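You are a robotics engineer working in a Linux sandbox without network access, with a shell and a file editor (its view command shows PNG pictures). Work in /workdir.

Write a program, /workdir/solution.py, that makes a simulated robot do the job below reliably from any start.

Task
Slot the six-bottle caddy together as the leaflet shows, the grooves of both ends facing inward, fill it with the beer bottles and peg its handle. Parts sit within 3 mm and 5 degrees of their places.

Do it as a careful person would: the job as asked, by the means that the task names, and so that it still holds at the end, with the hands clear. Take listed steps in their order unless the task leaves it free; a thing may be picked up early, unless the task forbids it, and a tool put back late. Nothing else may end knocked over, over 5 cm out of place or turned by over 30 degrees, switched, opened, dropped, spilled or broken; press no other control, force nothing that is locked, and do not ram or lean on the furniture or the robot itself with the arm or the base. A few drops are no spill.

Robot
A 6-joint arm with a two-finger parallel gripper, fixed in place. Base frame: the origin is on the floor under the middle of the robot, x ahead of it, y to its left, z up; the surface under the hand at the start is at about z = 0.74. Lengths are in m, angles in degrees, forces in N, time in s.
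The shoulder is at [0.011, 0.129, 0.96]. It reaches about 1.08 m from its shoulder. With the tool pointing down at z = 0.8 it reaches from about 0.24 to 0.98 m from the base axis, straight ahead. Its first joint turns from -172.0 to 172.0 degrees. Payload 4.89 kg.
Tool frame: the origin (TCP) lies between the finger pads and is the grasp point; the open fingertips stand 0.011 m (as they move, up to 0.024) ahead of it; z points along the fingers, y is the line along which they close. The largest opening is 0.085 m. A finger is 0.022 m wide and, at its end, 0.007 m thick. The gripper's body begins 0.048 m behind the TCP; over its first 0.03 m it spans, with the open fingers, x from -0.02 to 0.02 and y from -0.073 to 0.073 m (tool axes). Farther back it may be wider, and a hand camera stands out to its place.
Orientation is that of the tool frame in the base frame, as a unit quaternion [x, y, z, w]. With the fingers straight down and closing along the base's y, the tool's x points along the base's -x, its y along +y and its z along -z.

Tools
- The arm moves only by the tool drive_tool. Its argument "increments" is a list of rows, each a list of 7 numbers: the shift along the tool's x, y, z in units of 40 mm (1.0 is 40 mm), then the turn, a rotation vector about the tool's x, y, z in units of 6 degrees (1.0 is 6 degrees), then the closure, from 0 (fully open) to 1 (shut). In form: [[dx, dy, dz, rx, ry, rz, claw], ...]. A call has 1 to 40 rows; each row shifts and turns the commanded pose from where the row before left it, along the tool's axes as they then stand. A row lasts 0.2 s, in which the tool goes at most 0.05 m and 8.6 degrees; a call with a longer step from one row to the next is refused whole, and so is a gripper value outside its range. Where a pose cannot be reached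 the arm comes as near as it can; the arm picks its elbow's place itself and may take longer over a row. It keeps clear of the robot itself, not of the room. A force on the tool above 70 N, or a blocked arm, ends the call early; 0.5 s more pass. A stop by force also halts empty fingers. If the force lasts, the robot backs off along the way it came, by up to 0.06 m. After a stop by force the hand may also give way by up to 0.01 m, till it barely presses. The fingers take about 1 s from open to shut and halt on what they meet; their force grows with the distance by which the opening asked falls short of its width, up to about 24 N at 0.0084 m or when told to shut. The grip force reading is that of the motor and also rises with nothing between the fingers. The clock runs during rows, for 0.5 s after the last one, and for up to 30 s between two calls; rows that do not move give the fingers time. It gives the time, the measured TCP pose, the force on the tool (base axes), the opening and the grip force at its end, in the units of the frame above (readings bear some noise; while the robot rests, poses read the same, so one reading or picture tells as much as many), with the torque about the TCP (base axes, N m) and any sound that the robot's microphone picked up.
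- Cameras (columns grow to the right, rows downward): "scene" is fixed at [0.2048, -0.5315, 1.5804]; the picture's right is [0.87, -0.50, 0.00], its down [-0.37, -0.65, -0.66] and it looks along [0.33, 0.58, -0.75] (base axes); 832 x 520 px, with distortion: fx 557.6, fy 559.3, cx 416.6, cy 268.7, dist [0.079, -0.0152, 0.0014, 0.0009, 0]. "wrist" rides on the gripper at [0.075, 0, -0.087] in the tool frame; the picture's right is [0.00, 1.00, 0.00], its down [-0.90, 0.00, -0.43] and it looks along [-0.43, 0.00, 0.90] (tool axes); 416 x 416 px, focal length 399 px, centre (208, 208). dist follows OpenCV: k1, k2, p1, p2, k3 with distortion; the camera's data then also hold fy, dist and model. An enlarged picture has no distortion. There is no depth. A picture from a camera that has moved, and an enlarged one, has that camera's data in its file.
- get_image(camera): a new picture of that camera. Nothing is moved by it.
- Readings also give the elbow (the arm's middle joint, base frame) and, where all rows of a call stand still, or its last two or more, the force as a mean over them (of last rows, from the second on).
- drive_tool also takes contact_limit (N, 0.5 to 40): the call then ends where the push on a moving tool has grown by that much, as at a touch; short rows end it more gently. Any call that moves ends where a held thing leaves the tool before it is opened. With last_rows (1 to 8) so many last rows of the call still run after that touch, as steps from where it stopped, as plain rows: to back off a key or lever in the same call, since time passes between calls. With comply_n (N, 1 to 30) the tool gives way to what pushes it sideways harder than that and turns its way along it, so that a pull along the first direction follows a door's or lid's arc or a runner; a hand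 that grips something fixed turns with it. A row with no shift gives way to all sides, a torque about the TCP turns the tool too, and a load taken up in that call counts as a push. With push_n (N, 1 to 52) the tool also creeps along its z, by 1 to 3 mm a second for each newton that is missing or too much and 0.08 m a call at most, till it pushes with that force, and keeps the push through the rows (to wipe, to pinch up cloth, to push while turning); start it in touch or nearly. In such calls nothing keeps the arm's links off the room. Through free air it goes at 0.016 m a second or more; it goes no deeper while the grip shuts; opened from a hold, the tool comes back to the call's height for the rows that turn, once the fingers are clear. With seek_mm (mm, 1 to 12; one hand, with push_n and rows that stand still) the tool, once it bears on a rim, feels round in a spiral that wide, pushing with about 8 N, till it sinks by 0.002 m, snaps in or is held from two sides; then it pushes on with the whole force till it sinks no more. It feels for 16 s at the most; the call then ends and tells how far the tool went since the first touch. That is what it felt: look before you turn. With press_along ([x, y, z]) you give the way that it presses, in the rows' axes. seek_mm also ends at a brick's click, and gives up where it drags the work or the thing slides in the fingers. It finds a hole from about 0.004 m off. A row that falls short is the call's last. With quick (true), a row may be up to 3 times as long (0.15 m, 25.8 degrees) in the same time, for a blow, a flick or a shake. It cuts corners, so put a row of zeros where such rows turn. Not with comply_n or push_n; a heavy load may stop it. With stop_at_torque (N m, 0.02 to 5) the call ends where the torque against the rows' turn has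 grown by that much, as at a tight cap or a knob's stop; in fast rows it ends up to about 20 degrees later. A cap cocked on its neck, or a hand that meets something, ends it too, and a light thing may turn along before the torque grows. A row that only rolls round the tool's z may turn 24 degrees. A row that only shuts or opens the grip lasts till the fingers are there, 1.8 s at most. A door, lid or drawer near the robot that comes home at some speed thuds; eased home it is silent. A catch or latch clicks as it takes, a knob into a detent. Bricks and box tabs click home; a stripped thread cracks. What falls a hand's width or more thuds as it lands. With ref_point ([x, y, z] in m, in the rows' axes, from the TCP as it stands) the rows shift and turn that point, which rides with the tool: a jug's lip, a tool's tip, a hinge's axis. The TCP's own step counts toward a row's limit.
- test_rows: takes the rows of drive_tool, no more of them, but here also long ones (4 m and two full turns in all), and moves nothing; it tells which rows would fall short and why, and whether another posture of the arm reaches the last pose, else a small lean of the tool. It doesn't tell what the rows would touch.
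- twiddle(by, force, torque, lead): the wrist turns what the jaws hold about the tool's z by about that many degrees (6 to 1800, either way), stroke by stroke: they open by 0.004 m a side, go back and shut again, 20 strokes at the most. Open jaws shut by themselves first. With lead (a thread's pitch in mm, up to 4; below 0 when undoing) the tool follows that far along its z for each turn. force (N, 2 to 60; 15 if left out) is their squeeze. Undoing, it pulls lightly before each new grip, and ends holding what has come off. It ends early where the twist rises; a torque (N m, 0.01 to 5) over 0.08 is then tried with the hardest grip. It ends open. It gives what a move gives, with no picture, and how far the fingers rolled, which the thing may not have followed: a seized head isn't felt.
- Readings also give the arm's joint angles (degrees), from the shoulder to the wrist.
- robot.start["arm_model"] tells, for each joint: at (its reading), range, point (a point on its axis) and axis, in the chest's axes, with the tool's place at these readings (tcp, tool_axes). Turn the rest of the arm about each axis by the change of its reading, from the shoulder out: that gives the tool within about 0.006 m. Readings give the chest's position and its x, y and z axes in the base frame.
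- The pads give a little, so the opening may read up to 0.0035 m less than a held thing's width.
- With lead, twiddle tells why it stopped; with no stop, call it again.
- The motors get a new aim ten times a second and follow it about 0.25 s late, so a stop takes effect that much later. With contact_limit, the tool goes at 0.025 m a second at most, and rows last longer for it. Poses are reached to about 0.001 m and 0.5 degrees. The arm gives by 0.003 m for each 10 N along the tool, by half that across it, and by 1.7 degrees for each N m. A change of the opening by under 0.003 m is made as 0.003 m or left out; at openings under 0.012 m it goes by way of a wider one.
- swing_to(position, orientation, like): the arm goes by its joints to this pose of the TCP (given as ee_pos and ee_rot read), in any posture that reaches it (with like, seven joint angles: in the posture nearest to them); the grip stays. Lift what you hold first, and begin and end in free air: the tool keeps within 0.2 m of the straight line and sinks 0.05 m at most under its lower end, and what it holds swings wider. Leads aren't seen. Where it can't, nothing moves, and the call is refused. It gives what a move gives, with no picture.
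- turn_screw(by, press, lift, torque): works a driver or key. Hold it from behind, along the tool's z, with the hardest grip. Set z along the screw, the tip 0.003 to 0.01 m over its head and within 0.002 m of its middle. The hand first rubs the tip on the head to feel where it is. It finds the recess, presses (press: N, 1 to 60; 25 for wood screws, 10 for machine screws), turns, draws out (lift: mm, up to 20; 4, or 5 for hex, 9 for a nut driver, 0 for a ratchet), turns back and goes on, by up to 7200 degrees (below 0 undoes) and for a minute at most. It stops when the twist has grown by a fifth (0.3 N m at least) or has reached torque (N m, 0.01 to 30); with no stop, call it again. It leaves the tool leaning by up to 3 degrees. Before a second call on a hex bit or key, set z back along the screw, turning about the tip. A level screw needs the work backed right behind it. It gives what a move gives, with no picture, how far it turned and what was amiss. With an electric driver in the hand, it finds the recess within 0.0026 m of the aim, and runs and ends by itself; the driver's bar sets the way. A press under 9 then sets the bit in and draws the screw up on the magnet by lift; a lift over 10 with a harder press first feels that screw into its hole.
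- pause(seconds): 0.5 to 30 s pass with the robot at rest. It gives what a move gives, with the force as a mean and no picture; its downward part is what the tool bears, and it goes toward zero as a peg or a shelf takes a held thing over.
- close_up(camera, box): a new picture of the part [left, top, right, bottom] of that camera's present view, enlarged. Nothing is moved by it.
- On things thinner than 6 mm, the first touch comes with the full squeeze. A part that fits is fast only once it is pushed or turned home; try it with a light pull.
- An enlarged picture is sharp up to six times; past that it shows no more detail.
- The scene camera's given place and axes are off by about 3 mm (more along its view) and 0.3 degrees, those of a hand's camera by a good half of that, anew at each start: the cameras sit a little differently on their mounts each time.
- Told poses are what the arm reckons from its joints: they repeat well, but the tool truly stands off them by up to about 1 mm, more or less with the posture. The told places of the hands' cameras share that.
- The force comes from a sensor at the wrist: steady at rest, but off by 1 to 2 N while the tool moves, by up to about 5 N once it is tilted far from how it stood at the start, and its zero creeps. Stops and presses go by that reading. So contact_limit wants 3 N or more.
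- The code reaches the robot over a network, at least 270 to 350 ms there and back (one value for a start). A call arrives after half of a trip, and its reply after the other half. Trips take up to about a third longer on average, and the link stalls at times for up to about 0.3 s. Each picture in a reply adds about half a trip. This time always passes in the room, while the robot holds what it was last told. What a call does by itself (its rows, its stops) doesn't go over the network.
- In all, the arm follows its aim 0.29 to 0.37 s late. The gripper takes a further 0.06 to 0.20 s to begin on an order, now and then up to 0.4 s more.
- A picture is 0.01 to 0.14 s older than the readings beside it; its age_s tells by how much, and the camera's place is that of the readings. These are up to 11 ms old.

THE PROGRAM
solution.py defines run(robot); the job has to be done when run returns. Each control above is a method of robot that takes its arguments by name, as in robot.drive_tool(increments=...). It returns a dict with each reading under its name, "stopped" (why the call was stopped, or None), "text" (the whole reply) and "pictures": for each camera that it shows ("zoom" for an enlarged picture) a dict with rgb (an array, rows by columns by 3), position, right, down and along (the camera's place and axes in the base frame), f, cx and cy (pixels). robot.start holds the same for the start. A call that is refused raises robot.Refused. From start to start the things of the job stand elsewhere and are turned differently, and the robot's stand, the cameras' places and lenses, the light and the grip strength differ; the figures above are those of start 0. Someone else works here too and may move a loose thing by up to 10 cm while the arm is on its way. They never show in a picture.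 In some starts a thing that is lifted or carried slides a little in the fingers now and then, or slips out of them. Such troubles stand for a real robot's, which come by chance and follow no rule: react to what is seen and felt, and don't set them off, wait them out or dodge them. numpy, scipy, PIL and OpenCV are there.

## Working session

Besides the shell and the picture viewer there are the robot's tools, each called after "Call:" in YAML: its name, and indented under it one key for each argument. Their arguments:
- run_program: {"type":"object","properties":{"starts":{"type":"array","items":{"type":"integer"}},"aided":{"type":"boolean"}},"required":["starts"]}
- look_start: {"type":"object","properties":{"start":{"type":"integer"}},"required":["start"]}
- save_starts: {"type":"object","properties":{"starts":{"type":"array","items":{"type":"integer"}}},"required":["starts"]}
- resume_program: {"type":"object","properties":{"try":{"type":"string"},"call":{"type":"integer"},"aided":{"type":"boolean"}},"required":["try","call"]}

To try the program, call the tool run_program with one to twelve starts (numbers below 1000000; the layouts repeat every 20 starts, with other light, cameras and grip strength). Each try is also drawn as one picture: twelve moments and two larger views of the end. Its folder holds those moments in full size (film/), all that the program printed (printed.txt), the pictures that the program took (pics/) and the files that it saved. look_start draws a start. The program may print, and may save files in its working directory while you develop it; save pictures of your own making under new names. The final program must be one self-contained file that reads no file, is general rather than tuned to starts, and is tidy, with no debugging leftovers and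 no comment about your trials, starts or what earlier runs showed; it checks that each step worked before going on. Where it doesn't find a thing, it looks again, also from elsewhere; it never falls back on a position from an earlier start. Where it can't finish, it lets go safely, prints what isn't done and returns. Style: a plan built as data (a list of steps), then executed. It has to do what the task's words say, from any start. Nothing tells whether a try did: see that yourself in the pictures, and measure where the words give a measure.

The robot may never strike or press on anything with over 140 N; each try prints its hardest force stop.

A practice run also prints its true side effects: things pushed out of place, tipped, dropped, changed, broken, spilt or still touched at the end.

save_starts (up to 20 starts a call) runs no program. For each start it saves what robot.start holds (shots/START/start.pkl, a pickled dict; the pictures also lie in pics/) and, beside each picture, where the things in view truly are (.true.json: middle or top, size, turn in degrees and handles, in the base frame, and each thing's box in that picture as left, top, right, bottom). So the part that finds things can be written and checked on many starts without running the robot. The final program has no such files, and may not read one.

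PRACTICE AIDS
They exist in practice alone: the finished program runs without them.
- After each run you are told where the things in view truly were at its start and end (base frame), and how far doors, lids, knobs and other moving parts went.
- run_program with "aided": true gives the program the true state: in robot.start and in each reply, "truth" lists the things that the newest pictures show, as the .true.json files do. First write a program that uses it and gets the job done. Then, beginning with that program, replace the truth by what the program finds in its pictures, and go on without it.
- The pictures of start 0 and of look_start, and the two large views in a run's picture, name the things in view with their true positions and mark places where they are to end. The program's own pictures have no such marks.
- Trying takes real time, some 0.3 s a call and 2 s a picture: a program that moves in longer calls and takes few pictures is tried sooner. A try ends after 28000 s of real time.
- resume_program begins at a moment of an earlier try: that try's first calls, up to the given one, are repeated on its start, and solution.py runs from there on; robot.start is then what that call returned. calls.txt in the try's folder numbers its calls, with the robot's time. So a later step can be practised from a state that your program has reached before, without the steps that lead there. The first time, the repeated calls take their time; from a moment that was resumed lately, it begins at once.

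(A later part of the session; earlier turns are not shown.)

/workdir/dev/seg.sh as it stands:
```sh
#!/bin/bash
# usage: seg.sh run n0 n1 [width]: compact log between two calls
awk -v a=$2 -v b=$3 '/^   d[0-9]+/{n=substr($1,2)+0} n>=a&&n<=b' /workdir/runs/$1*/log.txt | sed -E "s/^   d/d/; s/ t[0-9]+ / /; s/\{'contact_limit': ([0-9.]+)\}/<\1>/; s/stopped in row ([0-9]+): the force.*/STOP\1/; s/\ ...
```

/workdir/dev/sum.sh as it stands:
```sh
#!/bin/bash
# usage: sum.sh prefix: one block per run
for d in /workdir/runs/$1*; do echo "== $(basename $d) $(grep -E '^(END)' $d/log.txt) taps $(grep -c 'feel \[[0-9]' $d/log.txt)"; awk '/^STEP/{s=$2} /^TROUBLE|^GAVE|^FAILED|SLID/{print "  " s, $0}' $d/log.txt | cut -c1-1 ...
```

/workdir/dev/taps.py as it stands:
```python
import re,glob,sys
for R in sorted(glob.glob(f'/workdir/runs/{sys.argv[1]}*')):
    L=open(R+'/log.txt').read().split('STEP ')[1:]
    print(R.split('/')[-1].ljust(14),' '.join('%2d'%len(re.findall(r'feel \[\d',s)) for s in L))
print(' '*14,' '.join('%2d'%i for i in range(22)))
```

Call:
run_program:
  starts: [80,81,82,83,84,85,86,87,88,89,90,91]
  aided: true

```text
start 80: the program ran to its end; ended at 1693 s after 847 calls; force stops 0; side effects: none; picture: runs/034_start80/film.png
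truly, at the start (base frame, m): caddy floor middle [0.628, 0.085, 0.749], turned -153.0 degrees; caddy end middle [0.632, 0.508, 0.854], turned -90.0 degrees; handle peg middle [0.591, -0.368, 0.762], turned 30.0 degrees; caddy end middle [0.632, -0.336, 0.854], turned 90.0 degrees; maple slat middle [0.614, 0.424, 0.765], turned 0.0 degrees; maple slat middle [0.614, 0.322, 0.765], turned 0.0 degrees; red slat middle [0.614, 0.458, 0.765], turned 0.0 degrees; red slat middle [0.614, 0.356, 0.765], turned 0.0 degrees; maple slat middle [0.614, 0.288, 0.765], turned 0.0 degrees; maple slat middle [0.614, 0.39, 0.765], turned 0.0 degrees; long divider middle [0.435, 0.39, 0.784], turned -90.0 degrees; short divider middle [0.479, 0.463, 0.781], turned -90.0 degrees; short divider middle [0.479, 0.317, 0.781], turned -90.0 degrees; small beer bottle middle [0.472, -0.192, 0.837], turned -150.0 degrees; small beer bottle middle [0.572, -0.192, 0.837], turned -125.0 degrees; small beer bottle middle [0.672, -0.192, 0.837], turned -100.0 degrees
truly, at the end (base frame, m): caddy floor middle [0.628, 0.085, 0.749], turned -153.0 degrees; caddy end middle [0.719, 0.132, 0.852], turned -153.0 degrees; handle peg middle [0.525, 0.032, 0.952], turned 46.0 degrees; caddy end middle [0.537, 0.039, 0.852], turned 27.0 degrees; handle peg middle [0.733, 0.14, 0.952], turned 43.0 degrees; maple slat middle [0.659, 0.027, 0.772], turned 27.0 degrees; maple slat middle [0.659, 0.028, 0.828], turned 27.0 degrees; red slat middle [0.659, 0.028, 0.8], turned 27.0 degrees; red slat middle [0.599, 0.144, 0.8], turned 27.0 degrees; maple slat middle [0.599, 0.145, 0.828], turned 27.0 degrees; maple slat middle [0.599, 0.144, 0.772], turned 27.0 degrees; long divider middle [0.628, 0.086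, 0.785], turned -153.0 degrees; short divider middle [0.598, 0.07, 0.788], turned 117.0 degrees; short divider middle [0.658, 0.102, 0.788], turned 117.0 degrees; small beer bottle middle [0.554, 0.084, 0.841], turned -91.0 degrees; small beer bottle middle [0.612, 0.116, 0.841], turned -98.0 degrees
20 717 the peg does not go in
21 771 the peg is not where it was
done

start 81: the program ran to its end; ended at 892 s after 416 calls; force stops 0; side effects: none; picture: runs/034_start81/film.png
truly, at the start (base frame, m): caddy floor middle [0.765, 0.198, 0.749], turned -171.0 degrees; caddy end middle [0.782, 0.608, 0.854], turned -90.0 degrees; handle peg middle [0.672, -0.032, 0.766], turned 90.0 degrees; caddy end middle [0.782, -0.236, 0.854], turned 90.0 degrees; handle peg middle [0.772, -0.032, 0.766], turned 90.0 degrees; maple slat middle [0.764, 0.524, 0.765], turned 0.0 degrees; maple slat middle [0.764, 0.422, 0.765], turned 0.0 degrees; red slat middle [0.764, 0.558, 0.765], turned 0.0 degrees; red slat middle [0.764, 0.456, 0.765], turned 0.0 degrees; maple slat middle [0.764, 0.388, 0.765], turned 0.0 degrees; maple slat middle [0.764, 0.49, 0.765], turned 0.0 degrees; long divider middle [0.585, 0.49, 0.784], turned -90.0 degrees; short divider middle [0.629, 0.563, 0.781], turned -90.0 degrees; short divider middle [0.629, 0.417, 0.781], turned -90.0 degrees; small beer bottle middle [0.622, -0.092, 0.837], turned -150.0 degrees; small beer bottle middle [0.722, -0.092, 0.837], turned -125.0 degrees
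truly, at the end (base frame, m): caddy floor middle [0.765, 0.198, 0.749], turned -171.0 degrees; caddy end middle [0.663, 0.183, 0.852], turned 9.0 degrees; handle peg middle [0.672, -0.032, 0.766], turned 90.0 degrees; caddy end middle [0.866, 0.214, 0.852], turned -171.0 degrees; handle peg middle [0.772, -0.032, 0.766], turned 90.0 degrees; maple slat middle [0.774, 0.133, 0.772], turned 9.0 degrees; maple slat middle [0.774, 0.133, 0.828], turned 9.0 degrees; red slat middle [0.774, 0.133, 0.8], turned 8.0 degrees; red slat middle [0.756, 0.264, 0.8], turned 9.0 degrees; maple slat middle [0.756, 0.264, 0.828], turned 9.0 degrees; maple slat middle [0.755, 0.264, 0.772], turned 8.0 degrees; long divider middle [0.666, 0.501, 0.764], turned -90.0 degrees; short divider middle [0.624, 0.563, 0.781], turned -90.0 degrees; short divider middle [0.624, 0.417, 0.781], turned -90.0 degrees; small beer bottle middle [0.622, -0.092, 0.837], turned -150.0 degrees; small beer bottle middle [0.722, -0.092, 0.837], turned -125.0 degrees
7 253 the maple slat slipped out of the fingers
9 325 the long divider slipped out of the fingers
9 380 the long divider was not found again
9 388 the long divider is not where it was
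9 403 no way to bring the long divider to its place
9 406 no way to bring the long divider to its place
9 409 no way to bring the long divider to its place
gave up 9 no way to bring the long divider to its place

start 82: the program ran to its end; ended at 1658 s after 885 calls; force stops 0; side effects: none; picture: runs/034_start82/film.png
truly, at the start (base frame, m): caddy floor middle [0.706, 0.08, 0.749], turned -87.0 degrees; caddy end middle [0.688, 0.504, 0.854], turned -96.0 degrees; handle peg middle [0.551, -0.148, 0.766], turned 92.0 degrees; caddy end middle [0.668, -0.348, 0.854], turned 92.0 degrees; handle peg middle [0.65, -0.145, 0.766], turned 92.0 degrees; maple slat middle [0.661, 0.423, 0.765], turned -6.0 degrees; maple slat middle [0.65, 0.321, 0.765], turned -6.0 degrees; red slat middle [0.665, 0.456, 0.765], turned -6.0 degrees; red slat middle [0.653, 0.355, 0.765], turned -6.0 degrees; maple slat middle [0.646, 0.287, 0.765], turned -6.0 degrees; maple slat middle [0.657, 0.389, 0.765], turned -6.0 degrees; long divider middle [0.479, 0.409, 0.784], turned -96.0 degrees; short divider middle [0.531, 0.476, 0.781], turned -96.0 degrees; short divider middle [0.515, 0.331, 0.781], turned -96.0 degrees; small beer bottle middle [0.503, -0.21, 0.837], turned -148.0 degrees; small beer bottle middle [0.603, -0.207, 0.837], turned -123.0 degrees
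truly, at the end (base frame, m): caddy floor middle [0.707, 0.061, 0.749], turned -87.0 degrees; caddy end middle [0.702, 0.164, 0.852], turned -87.0 degrees; handle peg middle [0.711, -0.056, 0.952], turned 139.0 degrees; caddy end middle [0.712, -0.041, 0.852], turned 93.0 degrees; handle peg middle [0.701, 0.177, 0.952], turned 111.0 degrees; maple slat middle [0.772, 0.064, 0.828], turned -87.0 degrees; red slat middle [0.641, 0.057, 0.8], turned -87.0 degrees; maple slat middle [0.641, 0.057, 0.828], turned -87.0 degrees; maple slat middle [0.641, 0.058, 0.772], turned -87.0 degrees; long divider middle [0.707, 0.062, 0.785], turned 93.0 degrees; short divider middle [0.709, 0.029, 0.788], turned -177.0 degrees; short divider middle [0.706, 0.095, 0.788], turned -177.0 degrees; small beer bottle middle [0.677, -0.007, 0.841], turned -177.0 degrees; small beer bottle middle [0.672, 0.058, 0.841], turned -96.0 degrees; small beer bottle middle [0.67, 0.128, 0.841], turned -6.0 degrees; small beer bottle middle [0.744, -0.004, 0.841], turned 48.0 degrees
19 648 the handle and the ends do not sit in their places
19 665 the caddy is not where it was
19 750 the handle does not go in
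done

start 83: the program ran to its end; ended at 1379 s after 715 calls; force stops 0; side effects: none; picture: runs/034_start83/film.png
truly, at the start (base frame, m): caddy floor middle [0.653, 0.07, 0.749], turned -164.0 degrees; caddy end middle [0.704, 0.507, 0.854], turned -94.0 degrees; handle peg middle [0.572, -0.14, 0.766], turned 92.0 degrees; caddy end middle [0.688, -0.34, 0.854], turned 92.0 degrees; handle peg middle [0.672, -0.137, 0.766], turned 92.0 degrees; maple slat middle [0.68, 0.425, 0.765], turned -4.0 degrees; maple slat middle [0.673, 0.323, 0.765], turned -4.0 degrees; red slat middle [0.683, 0.458, 0.765], turned -4.0 degrees; red slat middle [0.675, 0.357, 0.765], turned -4.0 degrees; maple slat middle [0.67, 0.289, 0.765], turned -4.0 degrees; maple slat middle [0.678, 0.391, 0.765], turned -4.0 degrees; long divider middle [0.499, 0.403, 0.784], turned -94.0 degrees; short divider middle [0.548, 0.473, 0.781], turned -94.0 degrees; short divider middle [0.538, 0.327, 0.781], turned -94.0 degrees; small beer bottle middle [0.524, -0.201, 0.837], turned -148.0 degrees; small beer bottle middle [0.624, -0.198, 0.837], turned -123.0 degrees
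truly, at the end (base frame, m): caddy floor middle [0.654, 0.07, 0.749], turned -164.0 degrees; caddy end middle [0.752, 0.099, 0.852], turned -164.0 degrees; handle peg middle [0.542, 0.037, 0.952], turned 112.0 degrees; caddy end middle [0.555, 0.042, 0.852], turned 16.0 degrees; handle peg middle [0.765, 0.103, 0.952], turned 32.0 degrees; maple slat middle [0.672, 0.007, 0.772], turned 16.0 degrees; maple slat middle [0.672, 0.007, 0.828], turned 16.0 degrees; red slat middle [0.672, 0.007, 0.8], turned 16.0 degrees; red slat middle [0.636, 0.134, 0.8], turned 16.0 degrees; maple slat middle [0.636, 0.134, 0.828], turned 16.0 degrees; maple slat middle [0.636, 0.134, 0.772], turned 16.0 degrees; long divider middle [0.654, 0.07, 0.785], turned -164.0 degrees; short divider middle [0.622, 0.061, 0.788], turned 106.0 degrees; short divider middle [0.687, 0.079, 0.788], turned 106.0 degrees; small beer bottle middle [0.579, 0.083, 0.841], turned -105.0 degrees; small beer bottle middle [0.645, 0.103, 0.841], turned -109.0 degrees
done

start 84: the program ran to its end; ended at 1544 s after 796 calls; force stops 0; side effects: none; picture: runs/034_start84/film.png
truly, at the start (base frame, m): caddy floor middle [0.748, 0.14, 0.749], turned -88.0 degrees; caddy end middle [0.773, 0.559, 0.854], turned -91.0 degrees; handle peg middle [0.61, -0.356, 0.746], turned 178.0 degrees; caddy end middle [0.776, -0.299, 0.854], turned 87.0 degrees; handle peg middle [0.776, -0.095, 0.766], turned 87.0 degrees; maple slat middle [0.754, 0.476, 0.765], turned -1.0 degrees; maple slat middle [0.752, 0.374, 0.765], turned -1.0 degrees; red slat middle [0.754, 0.51, 0.765], turned -1.0 degrees; red slat middle [0.753, 0.408, 0.765], turned -1.0 degrees; maple slat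 middle [0.752, 0.34, 0.765], turned -1.0 degrees; maple slat middle [0.753, 0.442, 0.765], turned -1.0 degrees; long divider middle [0.574, 0.444, 0.784], turned -91.0 degrees; short divider middle [0.619, 0.516, 0.781], turned -91.0 degrees; short divider middle [0.617, 0.37, 0.781], turned -91.0 degrees; small beer bottle middle [0.623, -0.147, 0.837], turned -153.0 degrees; small beer bottle middle [0.723, -0.152, 0.837], turned -128.0 degrees
truly, at the end (base frame, m): caddy floor middle [0.748, 0.14, 0.749], turned -87.0 degrees; caddy end middle [0.753, 0.037, 0.852], turned 93.0 degrees; handle peg middle [0.753, 0.023, 0.952], turned 84.0 degrees; caddy end middle [0.743, 0.242, 0.852], turned -87.0 degrees; handle peg middle [0.742, 0.257, 0.952], turned 108.0 degrees; maple slat middle [0.814, 0.142, 0.828], turned -87.0 degrees; red slat middle [0.682, 0.136, 0.8], turned -87.0 degrees; maple slat middle [0.682, 0.137, 0.828], turned -87.0 degrees; maple slat middle [0.682, 0.137, 0.772], turned -87.0 degrees; long divider middle [0.748, 0.14, 0.785], turned 92.0 degrees; short divider middle [0.749, 0.107, 0.788], turned -178.0 degrees; short divider middle [0.747, 0.173, 0.788], turned -178.0 degrees; small beer bottle middle [0.717, 0.072, 0.841], turned -172.0 degrees; small beer bottle middle [0.714, 0.139, 0.841], turned -92.0 degrees; small beer bottle middle [0.711, 0.206, 0.841], turned -7.0 degrees; small beer bottle middle [0.785, 0.074, 0.841], turned 17.0 degrees
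7 223 the maple slat slipped out of the fingers
17 572 the bottle slipped out of the fingers
21 749 the peg is not where it was
done

start 85: the program ran to its end; ended at 1379 s after 714 calls; force stops 0; side effects: none; picture: runs/034_start85/film.png
truly, at the start (base frame, m): caddy floor middle [0.758, 0.101, 0.749], turned 2.0 degrees; caddy end middle [0.82, 0.503, 0.854], turned -95.0 degrees; handle peg middle [0.631, -0.149, 0.766], turned 96.0 degrees; caddy end middle [0.762, -0.34, 0.854], turned 96.0 degrees; handle peg middle [0.884, -0.269, 0.762], turned 107.0 degrees; maple slat middle [0.794, 0.421, 0.765], turned -5.0 degrees; maple slat middle [0.785, 0.319, 0.765], turned -5.0 degrees; red slat middle [0.797, 0.454, 0.765], turned -5.0 degrees; red slat middle [0.788, 0.353, 0.765], turned -5.0 degrees; maple slat middle [0.781, 0.285, 0.765], turned -5.0 degrees; maple slat middle [0.791, 0.387, 0.765], turned -5.0 degrees; long divider middle [0.613, 0.403, 0.784], turned -95.0 degrees; short divider middle [0.663, 0.472, 0.781], turned -95.0 degrees; short divider middle [0.65, 0.326, 0.781], turned -95.0 degrees; small beer bottle middle [0.588, -0.214, 0.837], turned -144.0 degrees; small beer bottle middle [0.687, -0.203, 0.837], turned -119.0 degrees
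truly, at the end (base frame, m): caddy floor middle [0.758, 0.101, 0.749], turned 2.0 degrees; caddy end middle [0.656, 0.098, 0.852], turned 2.0 degrees; handle peg middle [0.641, 0.097, 0.952], turned 122.0 degrees; caddy end middle [0.861, 0.104, 0.852], turned -178.0 degrees; handle peg middle [0.875, 0.105, 0.952], turned 42.0 degrees; maple slat middle [0.761, 0.035, 0.772], turned 2.0 degrees; maple slat middle [0.761, 0.035, 0.828], turned 2.0 degrees; red slat middle [0.761, 0.035, 0.8], turned 2.0 degrees; red slat middle [0.757, 0.167, 0.8], turned 2.0 degrees; maple slat middle [0.757, 0.167, 0.828], turned 2.0 degrees; maple slat middle [0.757, 0.166, 0.772], turned 2.0 degrees; long divider middle [0.758, 0.101, 0.785], turned -178.0 degrees; short divider middle [0.725, 0.1, 0.788], turned 92.0 degrees; short divider middle [0.791, 0.102, 0.788], turned 92.0 degrees; small beer bottle middle [0.691, 0.132, 0.841], turned -117.0 degrees; small beer bottle middle [0.756, 0.134, 0.841], turned -93.0 degrees
20 645 the peg is not where it was
done

start 86: the program ran to its end; ended at 1606 s after 826 calls; force stops 0; side effects: none; picture: runs/034_start86/film.png
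truly, at the start (base frame, m): caddy floor middle [0.612, 0.13, 0.749], turned -93.0 degrees; caddy end middle [0.661, 0.552, 0.854], turned -94.0 degrees; handle peg middle [0.522, -0.082, 0.766], turned 90.0 degrees; caddy end middle [0.632, -0.286, 0.854], turned 90.0 degrees; maple slat middle [0.638, 0.47, 0.765], turned -4.0 degrees; maple slat middle [0.631, 0.368, 0.765], turned -4.0 degrees; red slat middle [0.64, 0.503, 0.765], turned -4.0 degrees; red slat middle [0.633, 0.402, 0.765], turned -4.0 degrees; maple slat middle [0.629, 0.334, 0.765], turned -4.0 degrees; maple slat middle [0.636, 0.436, 0.765], turned -4.0 degrees; long divider middle [0.457, 0.447, 0.784], turned -94.0 degrees; short divider middle [0.505, 0.517, 0.781], turned -94.0 degrees; short divider middle [0.496, 0.371, 0.781], turned -94.0 degrees; small beer bottle middle [0.472, -0.142, 0.837], turned -150.0 degrees; small beer bottle middle [0.572, -0.142, 0.837], turned -125.0 degrees; small beer bottle middle [0.672, -0.142, 0.837], turned -100.0 degrees
truly, at the end (base frame, m): caddy floor middle [0.612, 0.131, 0.749], turned -93.0 degrees; caddy end middle [0.617, 0.234, 0.852], turned -93.0 degrees; handle peg middle [0.607, 0.014, 0.952], turned 132.0 degrees; caddy end middle [0.607, 0.028, 0.852], turned 88.0 degrees; handle peg middle [0.618, 0.247, 0.952], turned -48.0 degrees; maple slat middle [0.678, 0.129, 0.828], turned 87.0 degrees; red slat middle [0.678, 0.129, 0.8], turned 87.0 degrees; red slat middle [0.546, 0.135, 0.8], turned 87.0 degrees; maple slat middle [0.546, 0.135, 0.828], turned 87.0 degrees; maple slat middle [0.547, 0.135, 0.772], turned -93.0 degrees; long divider middle [0.612, 0.131, 0.785], turned -93.0 degrees; short divider middle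 [0.611, 0.097, 0.788], turned 177.0 degrees; short divider middle [0.613, 0.165, 0.788], turned 177.0 degrees; small beer bottle middle [0.575, 0.067, 0.841], turned 177.0 degrees; small beer bottle middle [0.579, 0.133, 0.841], turned -98.0 degrees; small beer bottle middle [0.581, 0.199, 0.841], turned -12.0 degrees
19 677 the handle does not go in
20 745 the peg is not where it was
done

start 87: the program ran to its end; ended at 1387 s after 672 calls; force stops 0; side effects: none; picture: runs/034_start87/film.png
truly, at the start (base frame, m): caddy floor middle [0.642, 0.18, 0.749], turned -99.0 degrees; caddy end middle [0.711, 0.601, 0.854], turned -95.0 degrees; handle peg middle [0.563, -0.045, 0.766], turned 90.0 degrees; caddy end middle [0.672, -0.249, 0.854], turned 90.0 degrees; handle peg middle [0.663, -0.045, 0.766], turned 90.0 degrees; maple slat middle [0.686, 0.519, 0.765], turned -5.0 degrees; maple slat middle [0.677, 0.417, 0.765], turned -5.0 degrees; red slat middle [0.689, 0.553, 0.765], turned -5.0 degrees; red slat middle [0.68, 0.451, 0.765], turned -5.0 degrees; maple slat middle [0.674, 0.383, 0.765], turned -5.0 degrees; maple slat middle [0.683, 0.485, 0.765], turned -5.0 degrees; long divider middle [0.504, 0.501, 0.784], turned -95.0 degrees; short divider middle [0.555, 0.57, 0.781], turned -95.0 degrees; short divider middle [0.542, 0.424, 0.781], turned -95.0 degrees; small beer bottle middle [0.512, -0.105, 0.837], turned -150.0 degrees; small beer bottle middle [0.612, -0.105, 0.837], turned -125.0 degrees
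truly, at the end (base frame, m): caddy floor middle [0.642, 0.18, 0.749], turned -99.0 degrees; caddy end middle [0.626, 0.079, 0.852], turned 81.0 degrees; handle peg middle [0.623, 0.065, 0.952], turned 128.0 degrees; caddy end middle [0.658, 0.282, 0.852], turned -99.0 degrees; handle peg middle [0.66, 0.295, 0.952], turned 96.0 degrees; maple slat middle [0.707, 0.171, 0.772], turned 81.0 degrees; maple slat middle [0.707, 0.171, 0.828], turned 81.0 degrees; red slat middle [0.708, 0.171, 0.8], turned 81.0 degrees; red slat middle [0.577, 0.192, 0.8], turned 81.0 degrees; maple slat middle [0.577, 0.192, 0.828], turned 81.0 degrees; maple slat middle [0.578, 0.192, 0.772], turned -99.0 degrees; long divider middle [0.643, 0.181, 0.785], turned -99.0 degrees; short divider middle [0.647, 0.214, 0.788], turned 171.0 degrees; small beer bottle middle [0.599, 0.119, 0.841], turned 171.0 degrees; small beer bottle middle [0.61, 0.186, 0.841], turned -104.0 degrees; small beer bottle middle [0.619, 0.25, 0.841], turned -19.0 degrees
done

start 88: the program ran to its end; ended at 1512 s after 771 calls; force stops 0; side effects: none; picture: runs/034_start88/film.png
truly, at the start (base frame, m): caddy floor middle [0.705, 0.06, 0.749], turned -169.0 degrees; caddy end middle [0.742, 0.513, 0.854], turned -88.0 degrees; handle peg middle [0.637, -0.142, 0.766], turned 89.0 degrees; caddy end middle [0.745, -0.346, 0.854], turned 89.0 degrees; handle peg middle [0.737, -0.142, 0.766], turned 89.0 degrees; maple slat middle [0.727, 0.429, 0.765], turned 2.0 degrees; maple slat middle [0.731, 0.327, 0.765], turned 2.0 degrees; red slat middle [0.726, 0.463, 0.765], turned 2.0 degrees; red slat middle [0.73, 0.361, 0.765], turned 2.0 degrees; maple slat middle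 [0.732, 0.293, 0.765], turned 2.0 degrees; maple slat middle [0.728, 0.395, 0.765], turned 2.0 degrees; long divider middle [0.55, 0.388, 0.784], turned -88.0 degrees; short divider middle [0.591, 0.462, 0.781], turned -88.0 degrees; short divider middle [0.596, 0.316, 0.781], turned -88.0 degrees; small beer bottle middle [0.586, -0.201, 0.837], turned -151.0 degrees; small beer bottle middle [0.686, -0.202, 0.837], turned -126.0 degrees
truly, at the end (base frame, m): caddy floor middle [0.705, 0.059, 0.749], turned -169.0 degrees; caddy end middle [0.806, 0.078, 0.852], turned -169.0 degrees; handle peg middle [0.591, 0.038, 0.952], turned 106.0 degrees; caddy end middle [0.604, 0.041, 0.852], turned 11.0 degrees; handle peg middle [0.821, 0.081, 0.952], turned 26.0 degrees; maple slat middle [0.718, -0.005, 0.772], turned 11.0 degrees; maple slat middle [0.718, -0.005, 0.828], turned 11.0 degrees; red slat middle [0.718, -0.005, 0.8], turned 11.0 degrees; red slat middle [0.694, 0.124, 0.8], turned 11.0 degrees; maple slat middle [0.693, 0.124, 0.828], turned 11.0 degrees; maple slat middle [0.693, 0.124, 0.772], turned 11.0 degrees; long divider middle [0.705, 0.06, 0.785], turned -169.0 degrees; short divider middle [0.672, 0.054, 0.788], turned 101.0 degrees; short divider middle [0.738, 0.066, 0.788], turned -79.0 degrees; small beer bottle middle [0.632, 0.079, 0.841], turned -109.0 degrees; small beer bottle middle [0.699, 0.093, 0.841], turned -84.0 degrees
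19 663 the handle does not go in
19 678 the handle is not where it was
done

start 89: the program ran to its end; ended at 1410 s after 721 calls; force stops 0; side effects: none; picture: runs/034_start89/film.png
truly, at the start (base frame, m): caddy floor middle [0.738, 0.189, 0.749], turned -92.0 degrees; caddy end middle [0.782, 0.608, 0.854], turned -90.0 degrees; handle peg middle [0.639, -0.036, 0.766], turned 91.0 degrees; caddy end middle [0.753, -0.238, 0.854], turned 91.0 degrees; handle peg middle [0.739, -0.035, 0.766], turned 91.0 degrees; maple slat middle [0.764, 0.524, 0.765], turned 0.0 degrees; maple slat middle [0.764, 0.422, 0.765], turned 0.0 degrees; red slat middle [0.764, 0.558, 0.765], turned 0.0 degrees; red slat middle [0.764, 0.456, 0.765], turned 0.0 degrees; maple slat middle [0.764, 0.388, 0.765], turned 0.0 degrees; maple slat middle [0.764, 0.49, 0.765], turned 0.0 degrees; long divider middle [0.585, 0.49, 0.784], turned -90.0 degrees; short divider middle [0.629, 0.563, 0.781], turned -90.0 degrees; short divider middle [0.629, 0.417, 0.781], turned -90.0 degrees; small beer bottle middle [0.59, -0.097, 0.837], turned -149.0 degrees; small beer bottle middle [0.69, -0.095, 0.837], turned -124.0 degrees
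truly, at the end (base frame, m): caddy floor middle [0.738, 0.189, 0.749], turned -92.0 degrees; caddy end middle [0.734, 0.086, 0.852], turned 88.0 degrees; handle peg middle [0.734, 0.071, 0.952], turned 132.0 degrees; caddy end middle [0.742, 0.291, 0.852], turned -92.0 degrees; handle peg middle [0.742, 0.305, 0.952], turned 103.0 degrees; maple slat middle [0.804, 0.185, 0.828], turned 88.0 degrees; red slat middle [0.672, 0.191, 0.8], turned 88.0 degrees; maple slat middle [0.673, 0.191, 0.828], turned 88.0 degrees; maple slat middle [0.673, 0.192, 0.772], turned 88.0 degrees; short divider middle [0.737, 0.155, 0.788], turned -2.0 degrees; short divider middle [0.74, 0.222, 0.788], turned 178.0 degrees; small beer bottle middle [0.702, 0.123, 0.841], turned 178.0 degrees; small beer bottle middle [0.706, 0.19, 0.841], turned -97.0 degrees; small beer bottle middle [0.708, 0.257, 0.841], turned -12.0 degrees; small beer bottle middle [0.769, 0.121, 0.841], turned 14.0 degrees; small beer bottle middle [0.772, 0.187, 0.841], turned -22.0 degrees
7 215 the maple slat slipped out of the fingers
done

start 90: the program ran to its end; ended at 1376 s after 710 calls; force stops 0; side effects: none; picture: runs/034_start90/film.png
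truly, at the start (base frame, m): caddy floor middle [0.75, 0.134, 0.749], turned -98.0 degrees; caddy end middle [0.732, 0.558, 0.854], turned -90.0 degrees; handle peg middle [0.609, -0.091, 0.766], turned 89.0 degrees; caddy end middle [0.716, -0.297, 0.854], turned 89.0 degrees; handle peg middle [0.709, -0.093, 0.766], turned 89.0 degrees; maple slat middle [0.714, 0.474, 0.765], turned 0.0 degrees; maple slat middle [0.714, 0.372, 0.765], turned 0.0 degrees; red slat middle [0.714, 0.508, 0.765], turned 0.0 degrees; red slat middle [0.714, 0.406, 0.765], turned 0.0 degrees; maple slat middle [0.714, 0.338, 0.765], turned 0.0 degrees; maple slat middle [0.714, 0.44, 0.765], turned 0.0 degrees; long divider middle [0.535, 0.44, 0.784], turned -90.0 degrees; short divider middle [0.579, 0.513, 0.781], turned -90.0 degrees; short divider middle [0.579, 0.367, 0.781], turned -90.0 degrees; small beer bottle middle [0.558, -0.151, 0.837], turned -151.0 degrees; small beer bottle middle [0.658, -0.152, 0.837], turned -126.0 degrees
truly, at the end (base frame, m): caddy floor middle [0.751, 0.134, 0.749], turned -97.0 degrees; caddy end middle [0.737, 0.033, 0.852], turned 83.0 degrees; handle peg middle [0.735, 0.017, 0.952], turned 128.0 degrees; caddy end middle [0.764, 0.236, 0.852], turned -97.0 degrees; handle peg middle [0.766, 0.249, 0.952], turned 97.0 degrees; maple slat middle [0.816, 0.126, 0.828], turned 83.0 degrees; red slat middle [0.816, 0.126, 0.8], turned 83.0 degrees; red slat middle [0.686, 0.144, 0.8], turned 83.0 degrees; maple slat middle [0.685, 0.143, 0.828], turned 83.0 degrees; maple slat middle [0.686, 0.144, 0.772], turned 83.0 degrees; long divider middle [0.751, 0.134, 0.785], turned -97.0 degrees; short divider middle [0.747, 0.101, 0.788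], turned 173.0 degrees; short divider middle [0.755, 0.167, 0.788], turned 172.0 degrees; small beer bottle middle [0.71, 0.072, 0.841], turned -38.0 degrees; small beer bottle middle [0.718, 0.139, 0.841], turned -103.0 degrees; small beer bottle middle [0.726, 0.205, 0.841], turned -18.0 degrees
done

start 91: the program ran to its end; ended at 1681 s after 812 calls; force stops 0; side effects: none; picture: runs/034_start91/film.png
truly, at the start (base frame, m): caddy floor middle [0.76, 0.034, 0.749], turned -95.0 degrees; caddy end middle [0.782, 0.458, 0.854], turned -90.0 degrees; handle peg middle [0.793, -0.413, 0.762], turned -49.0 degrees; caddy end middle [0.782, -0.386, 0.854], turned 90.0 degrees; handle peg middle [0.596, -0.447, 0.746], turned 9.0 degrees; maple slat middle [0.764, 0.374, 0.765], turned 0.0 degrees; maple slat middle [0.764, 0.272, 0.765], turned 0.0 degrees; red slat middle [0.764, 0.408, 0.765], turned 0.0 degrees; red slat middle [0.764, 0.306, 0.765], turned 0.0 degrees; maple slat middle [0.764, 0.238, 0.765], turned 0.0 degrees; maple slat middle [0.764, 0.34, 0.765], turned 0.0 degrees; long divider middle [0.585, 0.34, 0.784], turned -90.0 degrees; short divider middle [0.629, 0.267, 0.781], turned -90.0 degrees; small beer bottle middle [0.622, -0.242, 0.837], turned -150.0 degrees; small beer bottle middle [0.722, -0.242, 0.837], turned -125.0 degrees; small beer bottle middle [0.822, -0.242, 0.837], turned -100.0 degrees
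truly, at the end (base frame, m): caddy floor middle [0.761, 0.034, 0.749], turned -95.0 degrees; caddy end middle [0.77, 0.136, 0.852], turned -95.0 degrees; handle peg middle [0.751, -0.083, 0.952], turned 0.0 degrees; caddy end middle [0.752, -0.068, 0.852], turned 85.0 degrees; handle peg middle [0.77, 0.15, 0.952], turned -83.0 degrees; maple slat middle [0.827, 0.029, 0.828], turned -95.0 degrees; red slat middle [0.695, 0.039, 0.8], turned -95.0 degrees; maple slat middle [0.695, 0.04, 0.828], turned -95.0 degrees; maple slat middle [0.695, 0.039, 0.772], turned 85.0 degrees; long divider middle [0.761, 0.034, 0.785], turned 85.0 degrees; short divider middle [0.757, 0.0, 0.788], turned 175.0 degrees; short divider middle [0.764, 0.068, 0.788], turned 175.0 degrees; small beer bottle middle [0.722, -0.031, 0.841], turned 175.0 degrees; small beer bottle middle [0.727, 0.038, 0.841], turned -105.0 degrees; small beer bottle middle [0.734, 0.103, 0.841], turned -15.0 degrees; small beer bottle middle [0.788, -0.036, 0.841], turned 10.0 degrees
15 475 the bottle slipped out of the fingers
20 650 the peg is not where it was
21 718 the peg is not where it was
done
```

```bash
cd /workdir; dev/sum.sh 034 12; python3 dev/taps.py 034
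```

```text
== 034_start80 END call 844 real 1748 cpu 145 taps 13
  20 TROUBLE 717 Trouble('the peg does not go in')
  21 TROUBLE 771 Missing('the peg is not where it was')
== 034_start81 END call 412 real 842 cpu 86 taps 3
  2   SLID 72 show [-6.81 14.14 -0.38]
  2   SLID 90  [-4.9   5.92  1.89]
  2   SLID 108  [ 0.23 -4.76  1.87]
  3   SLID 150  [-1.13  2.23  3.6 ]
  7 TROUBLE 253 Missing('the maple slat slipped out of the fingers')
  9 TROUBLE 325 Missing('the long divider slipped out of the fingers')
  9 TROUBLE 380 Trouble('the long divider was not found again')
  9 TROUBLE 388 Missing('the long divider is not where it was')
  9 TROUBLE 403 Awkward('no way to bring the long divider to its place')
  9 TROUBLE 406 Awkward('no way to bring the long divider to its place')
  9 TROUBLE 409 Awkward('no way to bring the long divider to its place')
  9 GAVE UP Awkward('no way to bring the long divider to its place')
== 034_start82 END call 882 real 1907 cpu 182 taps 15
  1   SLID 42 show [-0.13 18.53  0.1 ]
  2   SLID 66 show [ 1.04 25.49 -0.41]
  6   SLID 168 show [-1.4   3.72  6.18]
  18   SLID 577 show [1.31 2.   1.81]
  18   SLID 580  [1.53 2.61 2.13]
  19 TROUBLE 648 Trouble('the handle and the ends do not sit in their places')
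  19 TROUBLE 665 Missing('the caddy is not where it was')
  19 TROUBLE 750 Trouble('the handle does not go in')
  20   SLID 818 show [-1.45  2.05  2.39]
== 034_start83 END call 712 real 1435 cpu 117 taps 4
== 034_start84 END call 793 real 1593 cpu 125 taps 4
  4   SLID 127 show [-1.85  4.07  6.61]
  7 TROUBLE 223 Missing('the maple slat slipped out of the fingers')
  10   SLID 347 show [ 0.12  0.85 -2.94]
  17 TROUBLE 572 Missing('the bottle slipped out of the fingers')
  21 TROUBLE 749 Missing('the peg is not where it was')
== 034_start85 END call 711 real 1467 cpu 122 taps 2
  2   SLID 69 show [-3.33  6.29  0.89]
  4   SLID 138  [-1.14  1.56  3.71]
  7   SLID 234  [-0.64  0.77  1.95]
  20 TROUBLE 645 Missing('the peg is not where it was')
== 034_start86 END call 823 real 1687 cpu 140 taps 11
  19 TROUBLE 677 Trouble('the handle does not go in')
  20 TROUBLE 745 Missing('the peg is not where it was')
== 034_start87 END call 669 real 1464 cpu 119 taps 1
  2   SLID 69 show [-3.56  4.2   1.35]
  3   SLID 99 show [-0.79  1.51  1.94]
== 034_start88 END call 768 real 1598 cpu 134 taps 12
  2   SLID 68 show [-0.14 21.1  -0.03]
  9   SLID 259 show [-1.42  4.7  -2.09]
  19 TROUBLE 663 Trouble('the handle does not go in')
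  19 TROUBLE 678 Missing('the handle is not where it was')
== 034_start89 END call 718 real 1457 cpu 116 taps 0
  7 TROUBLE 215 Missing('the maple slat slipped out of the fingers')
  8   SLID 279  [-0.86 -1.01  2.91]
  10   SLID 343 show [ 0.07  2.6  -0.21]
  12   SLID 406 show [-2.2   3.43  0.57]
== 034_start90 END call 707 real 1411 cpu 105 taps 0
== 034_start91 END call 809 real 1634 cpu 137 taps 0
  7   SLID 213 show [-2.08  1.02  1.56]
  9   SLID 272 show [ 0.82  9.42 -2.37]
  11   SLID 347 show [ 0.11  2.41 -2.75]
  15 TROUBLE 475 Missing('the bottle slipped out of the fingers')
  18   SLID 595 show [-0.72  2.14  1.03]
  20 TROUBLE 650 Missing('the peg is not where it was')
  21 TROUBLE 718 Missing('the peg is not where it was')
034_start80     0  0  0  0  0  0  0  0  0  0  0  0  0  0  0  0  0  0  0  0 13  0
034_start81     0  0  3  0  0  0  0  0  0  0
034_start82     0  0  0  0  0  0  0  0  1  1  0  0  0  0  0  0  0  0  0 10  0  3
034_start83     0  0  0  0  0  0  0  0  0  1  0  0  0  0  0  0  0  0  0  0  3  0
034_start84     0  0  0  0  0  0  0  0  0  0  0  0  0  0  0  0  0  0  0  4  0  0
034_start85     0  0  1  0  0  0  0  0  0  1  0  0  0  0  0  0  0  0  0  0  0  0
034_start86     0  0  0  0  0  0  0  0  0  0  0  0  0  0  0  0  0  0  0 11  0  0
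034_start87     0  0  0  0  0  0  0  0  0  0  0  0  0  0  0  0  0  0  0  0  0  1
034_start88     0  0  1  0  0  0  0  0  0  1  0  1  0  0  0  0  0  0  0  9  0  0
034_start89     0  0  0  0  0  0  0  0  0  0  0  0  0  0  0  0  0  0  0  0  0  0
034_start90     0  0  0  0  0  0  0  0  0  0  0  0  0  0  0  0  0  0  0  0  0  0
034_start91     0  0  0  0  0  0  0  0  0  0  0  0  0  0  0  0  0  0  0  0  0  0
                0  1  2  3  4  5  6  7  8  9 10 11 12 13 14 15 16 17 18 19 20 21
```

View /workdir/runs/034_start81/film.png

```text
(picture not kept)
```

```bash
cd /workdir; dev/seg.sh 034_start81 315 330 150; echo; dev/seg.sh 034_start82 600 668 170 | grep -v "^ fit"
```

```text
d315 r1 [726.6 259.4 894.6] F [-0.1 -0.4 -0.5] M [-0.03 -0.02 -0.03] w25.9 
d316 r27 [584.4 505.6 861.3] F [-0.3 0.2 0.1] M [-0.03 -0.02 0.] w25.9 
 fit [317, 318] [1.58 0.08 0.63 0.01 0.02 0.06] sup [0.73 0.81] [290 474] 0.3s
 fit [317, 318] [1.54 -0.27 0.83 0. 0.01 -0.03] sup [0.72 0.85] [290 465] 0.4s
 fit [319] [-0.04 0.23 0.12 0. 0. -0.3] sup [0.95] [244] 0.1s
d320 r9 [584.3 504.7 817.2] F [-0.5 -0.1 -0.2] M [-0.01 -0.02 -0.01] w25.9 <6> 
 fit [321] [-0.13 -0.05 -0.15 0. 0. 0.19] sup [0.88] [225] 0.0s
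d322 r1 [584.3 504.6 817.2] F [-0.2 0.1 -0.2] M [-0.03 -0.06 0.] w8.8 
d323 r5 [584.1 504.7 833.3] F [-0.4 0.1 -1.2] M [-0.01 -0. -0.01] w8.8 
d325 r29 [619.7 469.2 1075.9] F [-1. 0.2 -0.4] M [-0.03 -0.01 -0.03] w0.0 stopped in row 15: the held thing left the tool; the command {'heard': 'thud
TROUBLE 325 Missing('the long divider slipped out of the fingers')
d328 r1 [619.9 469.1 1075.8] F [-0.1 0.3 -0.8] M [-0.02 -0.01 -0.03] w30.1 
d329 r19 [646.6 489.5 1170.2] F [-0.9 -0.9 -0.6] M [-0.01 -0.02 0.] w30.1 
 fit [330, 331] sup [0.63 0.72] [210 243] 0.1s
 fit [330, 331] sup [0.6 0.65] [205 228] 0.1s
 fit [330, 331] sup [0.42 0.6] [154 140] 0.1s
 fit [330, 331] sup [0.63 0.69] [210 244] 0.1s

d604 r2 [704. 117.1 1000.2] F [-0.1 -0.3 -0.4] M [0.02 0. -0.01] w25.9 
d606 r9 [704.5 117.9 956.] F [0.2 -0.3 0.3] M [0.01 0.03 0.] w25.9 <6> 
d608 r1 [704.6 117.9 956.2] F [0.2 -0.2 0.2] M [0.02 0.01 0.] w15.1 
d611 r4 [704.7 117.8 956.] F [0.8 0.3 1.7] M [0.14 -0.13 -0.06] w14.9 
d612 r4 [704.8 117.6 956.] F [0.9 -0.5 3.9] M [0.31 -0.13 -0.08] w14.9 
d613 r4 [705. 118.4 956.1] F [0.2 -0.5 4.2] M [0.21 0.01 -0.03] w14.9 
d614 r4 [704.5 118. 956.] F [1.2 0.1 4.3] M [0.28 -0.27 -0.13] w14.9 
d615 r4 [704.6 118. 955.8] F [0. -0.4 5.8] M [0.35 -0.06 -0.05] w14.9 
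 align 615 [-0.06 -0.01 0.55]
d616 r17 [707.3 53.9 955.] F [0.1 1.3 2.5] M [0.59 -0.05 -0.09] w14.9 <4.0> 
 advance 39.0 -> 39.1
 align 618 [-0.13 0.2 -0.04]
d619 r2 [707.8 46.2 954.7] F [-0.2 1.8 2.4] M [0.59 -0.01 -0.08] w14.9 
d620 r2 [708.6 39.2 954.8] F [0.2 2.1 1.] M [0.62 0.03 -0.02] w14.9 
d621 r2 [708.9 34.5 954.8] F [-0.7 3.7 1.8] M [0.79 0.12 -0.02] w14.9 
 feel [] level 34.0 left 19.8 miss [-19.76 0.98 -0.17] felt [0. 0. 0. 0. 0. 0.]
d622 r7 [708.9 30.5 954.9] F [0.1 4.3 0.2] M [0.79 -0.11 0.01] w14.9 <5> STOP4
d623 r6 [709. 27.2 955.] F [-0.7 5.4 0.1] M [0.86 0.04 -0.03] w14.9 <5> STOP4
d624 r5 [709. 23.7 955.2] F [0.8 3.7 1.] M [0.53 -0.06 0.02] w14.9 <5> STOP4
d625 r4 [709.1 20.4 955.] F [0.3 6.1 0.7] M [0.92 -0.01 -0.05] w14.9 <5> STOP4
d626 r3 [709.3 16.5 955.3] F [-0.2 9.3 0.6] M [1.47 0.05 -0.08] w14.9 <5> 
 advance 0.0 -> 1.8
 holes [10.28 -3.27] [[-1.52 -0.25 0.46]]
d629 r4 [710. 14.5 955.2] F [-0.2 7.7 1.7] M [1.35 0.06 -0.04] w14.9 
 align 630 [0.88 0.18 0.8]
d631 r22 [710.1 12.6 955.1] F [-0.6 1.8 1.4] M [0.4 0.04 -0.01] w14.9 
 holes [7.2 0.58] [[0.41 0.5 0.85]]
 align 633 [0.41 0.5 0.85]
d634 r20 [710.5 12.5 954.8] F [-0.3 2. 1.1] M [0.29 0.01 -0.02] w14.9 
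 holes [8.91 -3.65] [[0.39 0.96 0.11]]
d637 r4 [709.2 12.5 954.3] F [0.7 1.9 0.3] M [0.36 -0.14 -0.07] w14.9 
 align 637 [0.33 -0.52 -0.51]
d638 r21 [709. 12.2 954.4] F [0.1 1.6 0.9] M [0.27 -0.02 -0.04] w14.9 
 holes [8.63 0.45] [[0.24 -0.78 -0.16]]
 align 640 [0.24 -0.78 -0.16]
d641 r21 [709.1 12.2 954.7] F [0.1 0.7 0.2] M [0.21 -0.01 -0.06] w14.9 
 holes [8.41 -0.71] [[-0.63 -0.56 0.31]]
 align 643 [-0.63 -0.56 0.31]
d644 r21 [709.3 12.4 954.8] F [-0.6 0.7 -0.2] M [0.16 0.07 -0.03] w14.9 
d645 r1 [709.4 12.4 954.8] F [-0.5 -0.3 -0.8] M [0.02 0.03 -0.01] w25.9 
d646 r6 [709. 12.5 999.6] F [-0.5 -0.4 -0.7] M [0. 0.03 -0.03] w25.9 
 holes [8.82 -4.67] [-1.14 0.07 -0.03 0.23 -0.22 -0.02]
TROUBLE 648 Trouble('the handle and the ends do not sit in their places')
d651 r1 [708.9 12.5 999.5] F [-0.4 -0.3 -0.5] M [0.01 0.03 -0.04] w25.9 
d652 r2 [709.1 16.4 998.9] F [-0.5 0.1 -0.2] M [0. 0.01 -0.02] w25.9 
 holes [10.58 -2.19] [-3.78 -0.68 -5.79 -0.02 3.54 0.1]
d659 r3 [708.9 10.6 989.4] F [-0.1 0.2 -0.1] M [0.01 0.02 -0.02] w25.9 
d661 r10 [708.9 13.5 942.8] F [-0.2 -0.3 -0.3] M [0.01 0.03 0.01] w25.9 <6> 
d663 r1 [709.1 13.4 943.1] F [0.2 -0.6 0.1] M [-0. -0.03 -0.06] w15.1 
TROUBLE 665 Missing('the caddy is not where it was')
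d668 r1 [709.1 13.5 943.1] F [0. -0.5 -0.4] M [0.01 0.03 0.02] w25.9 
```

```bash
cd /workdir; cat dev/truth.py dev/leans.py; python3 dev/leans.py 034_start82 570 800 | cut -c1-170 | awk 'NR%2==1' | head -60
```

```text
# usage: truth.py run name-substring: prints changes of the true places
import sys,pickle,glob,numpy as np
def records(run):
    f=open(glob.glob(f'/workdir/runs/{run}*')[0]+'/truth.pkl','rb')
    while True:
        try: yield pickle.load(f)
        except Exception: return
if __name__=='__main__':
  seen=[]
  for n,T,tr in records(sys.argv[1]):
    if len(sys.argv)>3 and not int(sys.argv[3])<=n<=int(sys.argv[4]): continue
    for t in (tr if isinstance(tr,list) else tr['things']):
        if sys.argv[2] in t['name']:
            k=(t['name'],tuple(t['centre']),t.get('yaw'),t.get('tilt'))
            if k not in seen: seen.append(k); print(n,*k)
# usage: leans.py run n0 n1: true offsets of ends, handle and pegs in the floor's frame
import sys; sys.path.insert(0,'/workdir/dev')
from truth import records
import numpy as np
last=None; fl=None
for n,T,tr in records(sys.argv[1]):
    for t in tr:
        if t['name']=='caddy floor': fl=t
    if not int(sys.argv[2])<=n<=int(sys.argv[3]) or fl is None or not any(t['name']=='caddy floor' for t in tr): continue
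    a=np.radians(fl['yaw']); R=np.array([[np.cos(a),np.sin(a)],[-np.sin(a),np.cos(a)]])
    o=[(t['name'].split()[-1],*np.round(R@(np.array(t['centre'][:2])-fl['centre'][:2])*1000).astype(int).tolist(),round(t['centre'][2]*1000),t.get('tilt')) for t in tr if t['name'] in ('caddy end','oak handle bar') or 'peg' in t['name'] and t['centre'][2]>.9]
    o=(fl['centre'][:2],sorted(o))
    if o!=last and len(o[1])>1: print(n,*o[0],*o[1]); last=o
570 0.707 0.08 ('end', -102, 0, 852, 0) ('end', 103, -1, 852, 0)
598 0.707 0.08 ('end', -102, 0, 852, 0) ('end', 107, -1, 852, 3)
617 0.707 0.08 ('end', -97, 0, 852, 3) ('end', 107, -1, 852, 3)
628 0.707 0.07 ('end', -101, 0, 852, 1) ('end', 115, -1, 853, 8)
632 0.707 0.062 ('end', -103, 0, 852, 0) ('end', 113, 0, 855, 6)
639 0.707 0.062 ('end', -102, 1, 852, 0) ('end', 114, 0, 857, 6)
647 0.707 0.062 ('end', -104, 1, 852, 1) ('end', 112, 0, 857, 6)
688 0.707 0.062 ('end', -105, 2, 852, 1) ('end', 112, 0, 857, 5)
701 0.707 0.062 ('end', -103, 1, 852, 1) ('end', 106, -1, 852, 2)
714 0.707 0.062 ('end', -105, 1, 852, 2) ('end', 105, -1, 852, 2)
729 0.707 0.062 ('end', -104, -1, 853, 1) ('end', 105, -1, 852, 2)
737 0.707 0.062 ('end', -102, 0, 852, 0) ('end', 104, 0, 852, 1)
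751 0.707 0.061 ('end', -106, 0, 853, 2) ('end', 104, 0, 852, 1)
770 0.707 0.061 ('end', -102, 0, 852, 0) ('end', 102, 0, 852, 0)
779 0.707 0.061 ('end', -108, 1, 852, 3) ('end', 104, 0, 852, 1)
787 0.707 0.061 ('end', -100, 0, 852, 2) ('end', 107, -1, 852, 3)
795 0.707 0.061 ('end', -102, 0, 852, 0) ('end', 102, 0, 852, 0)
```

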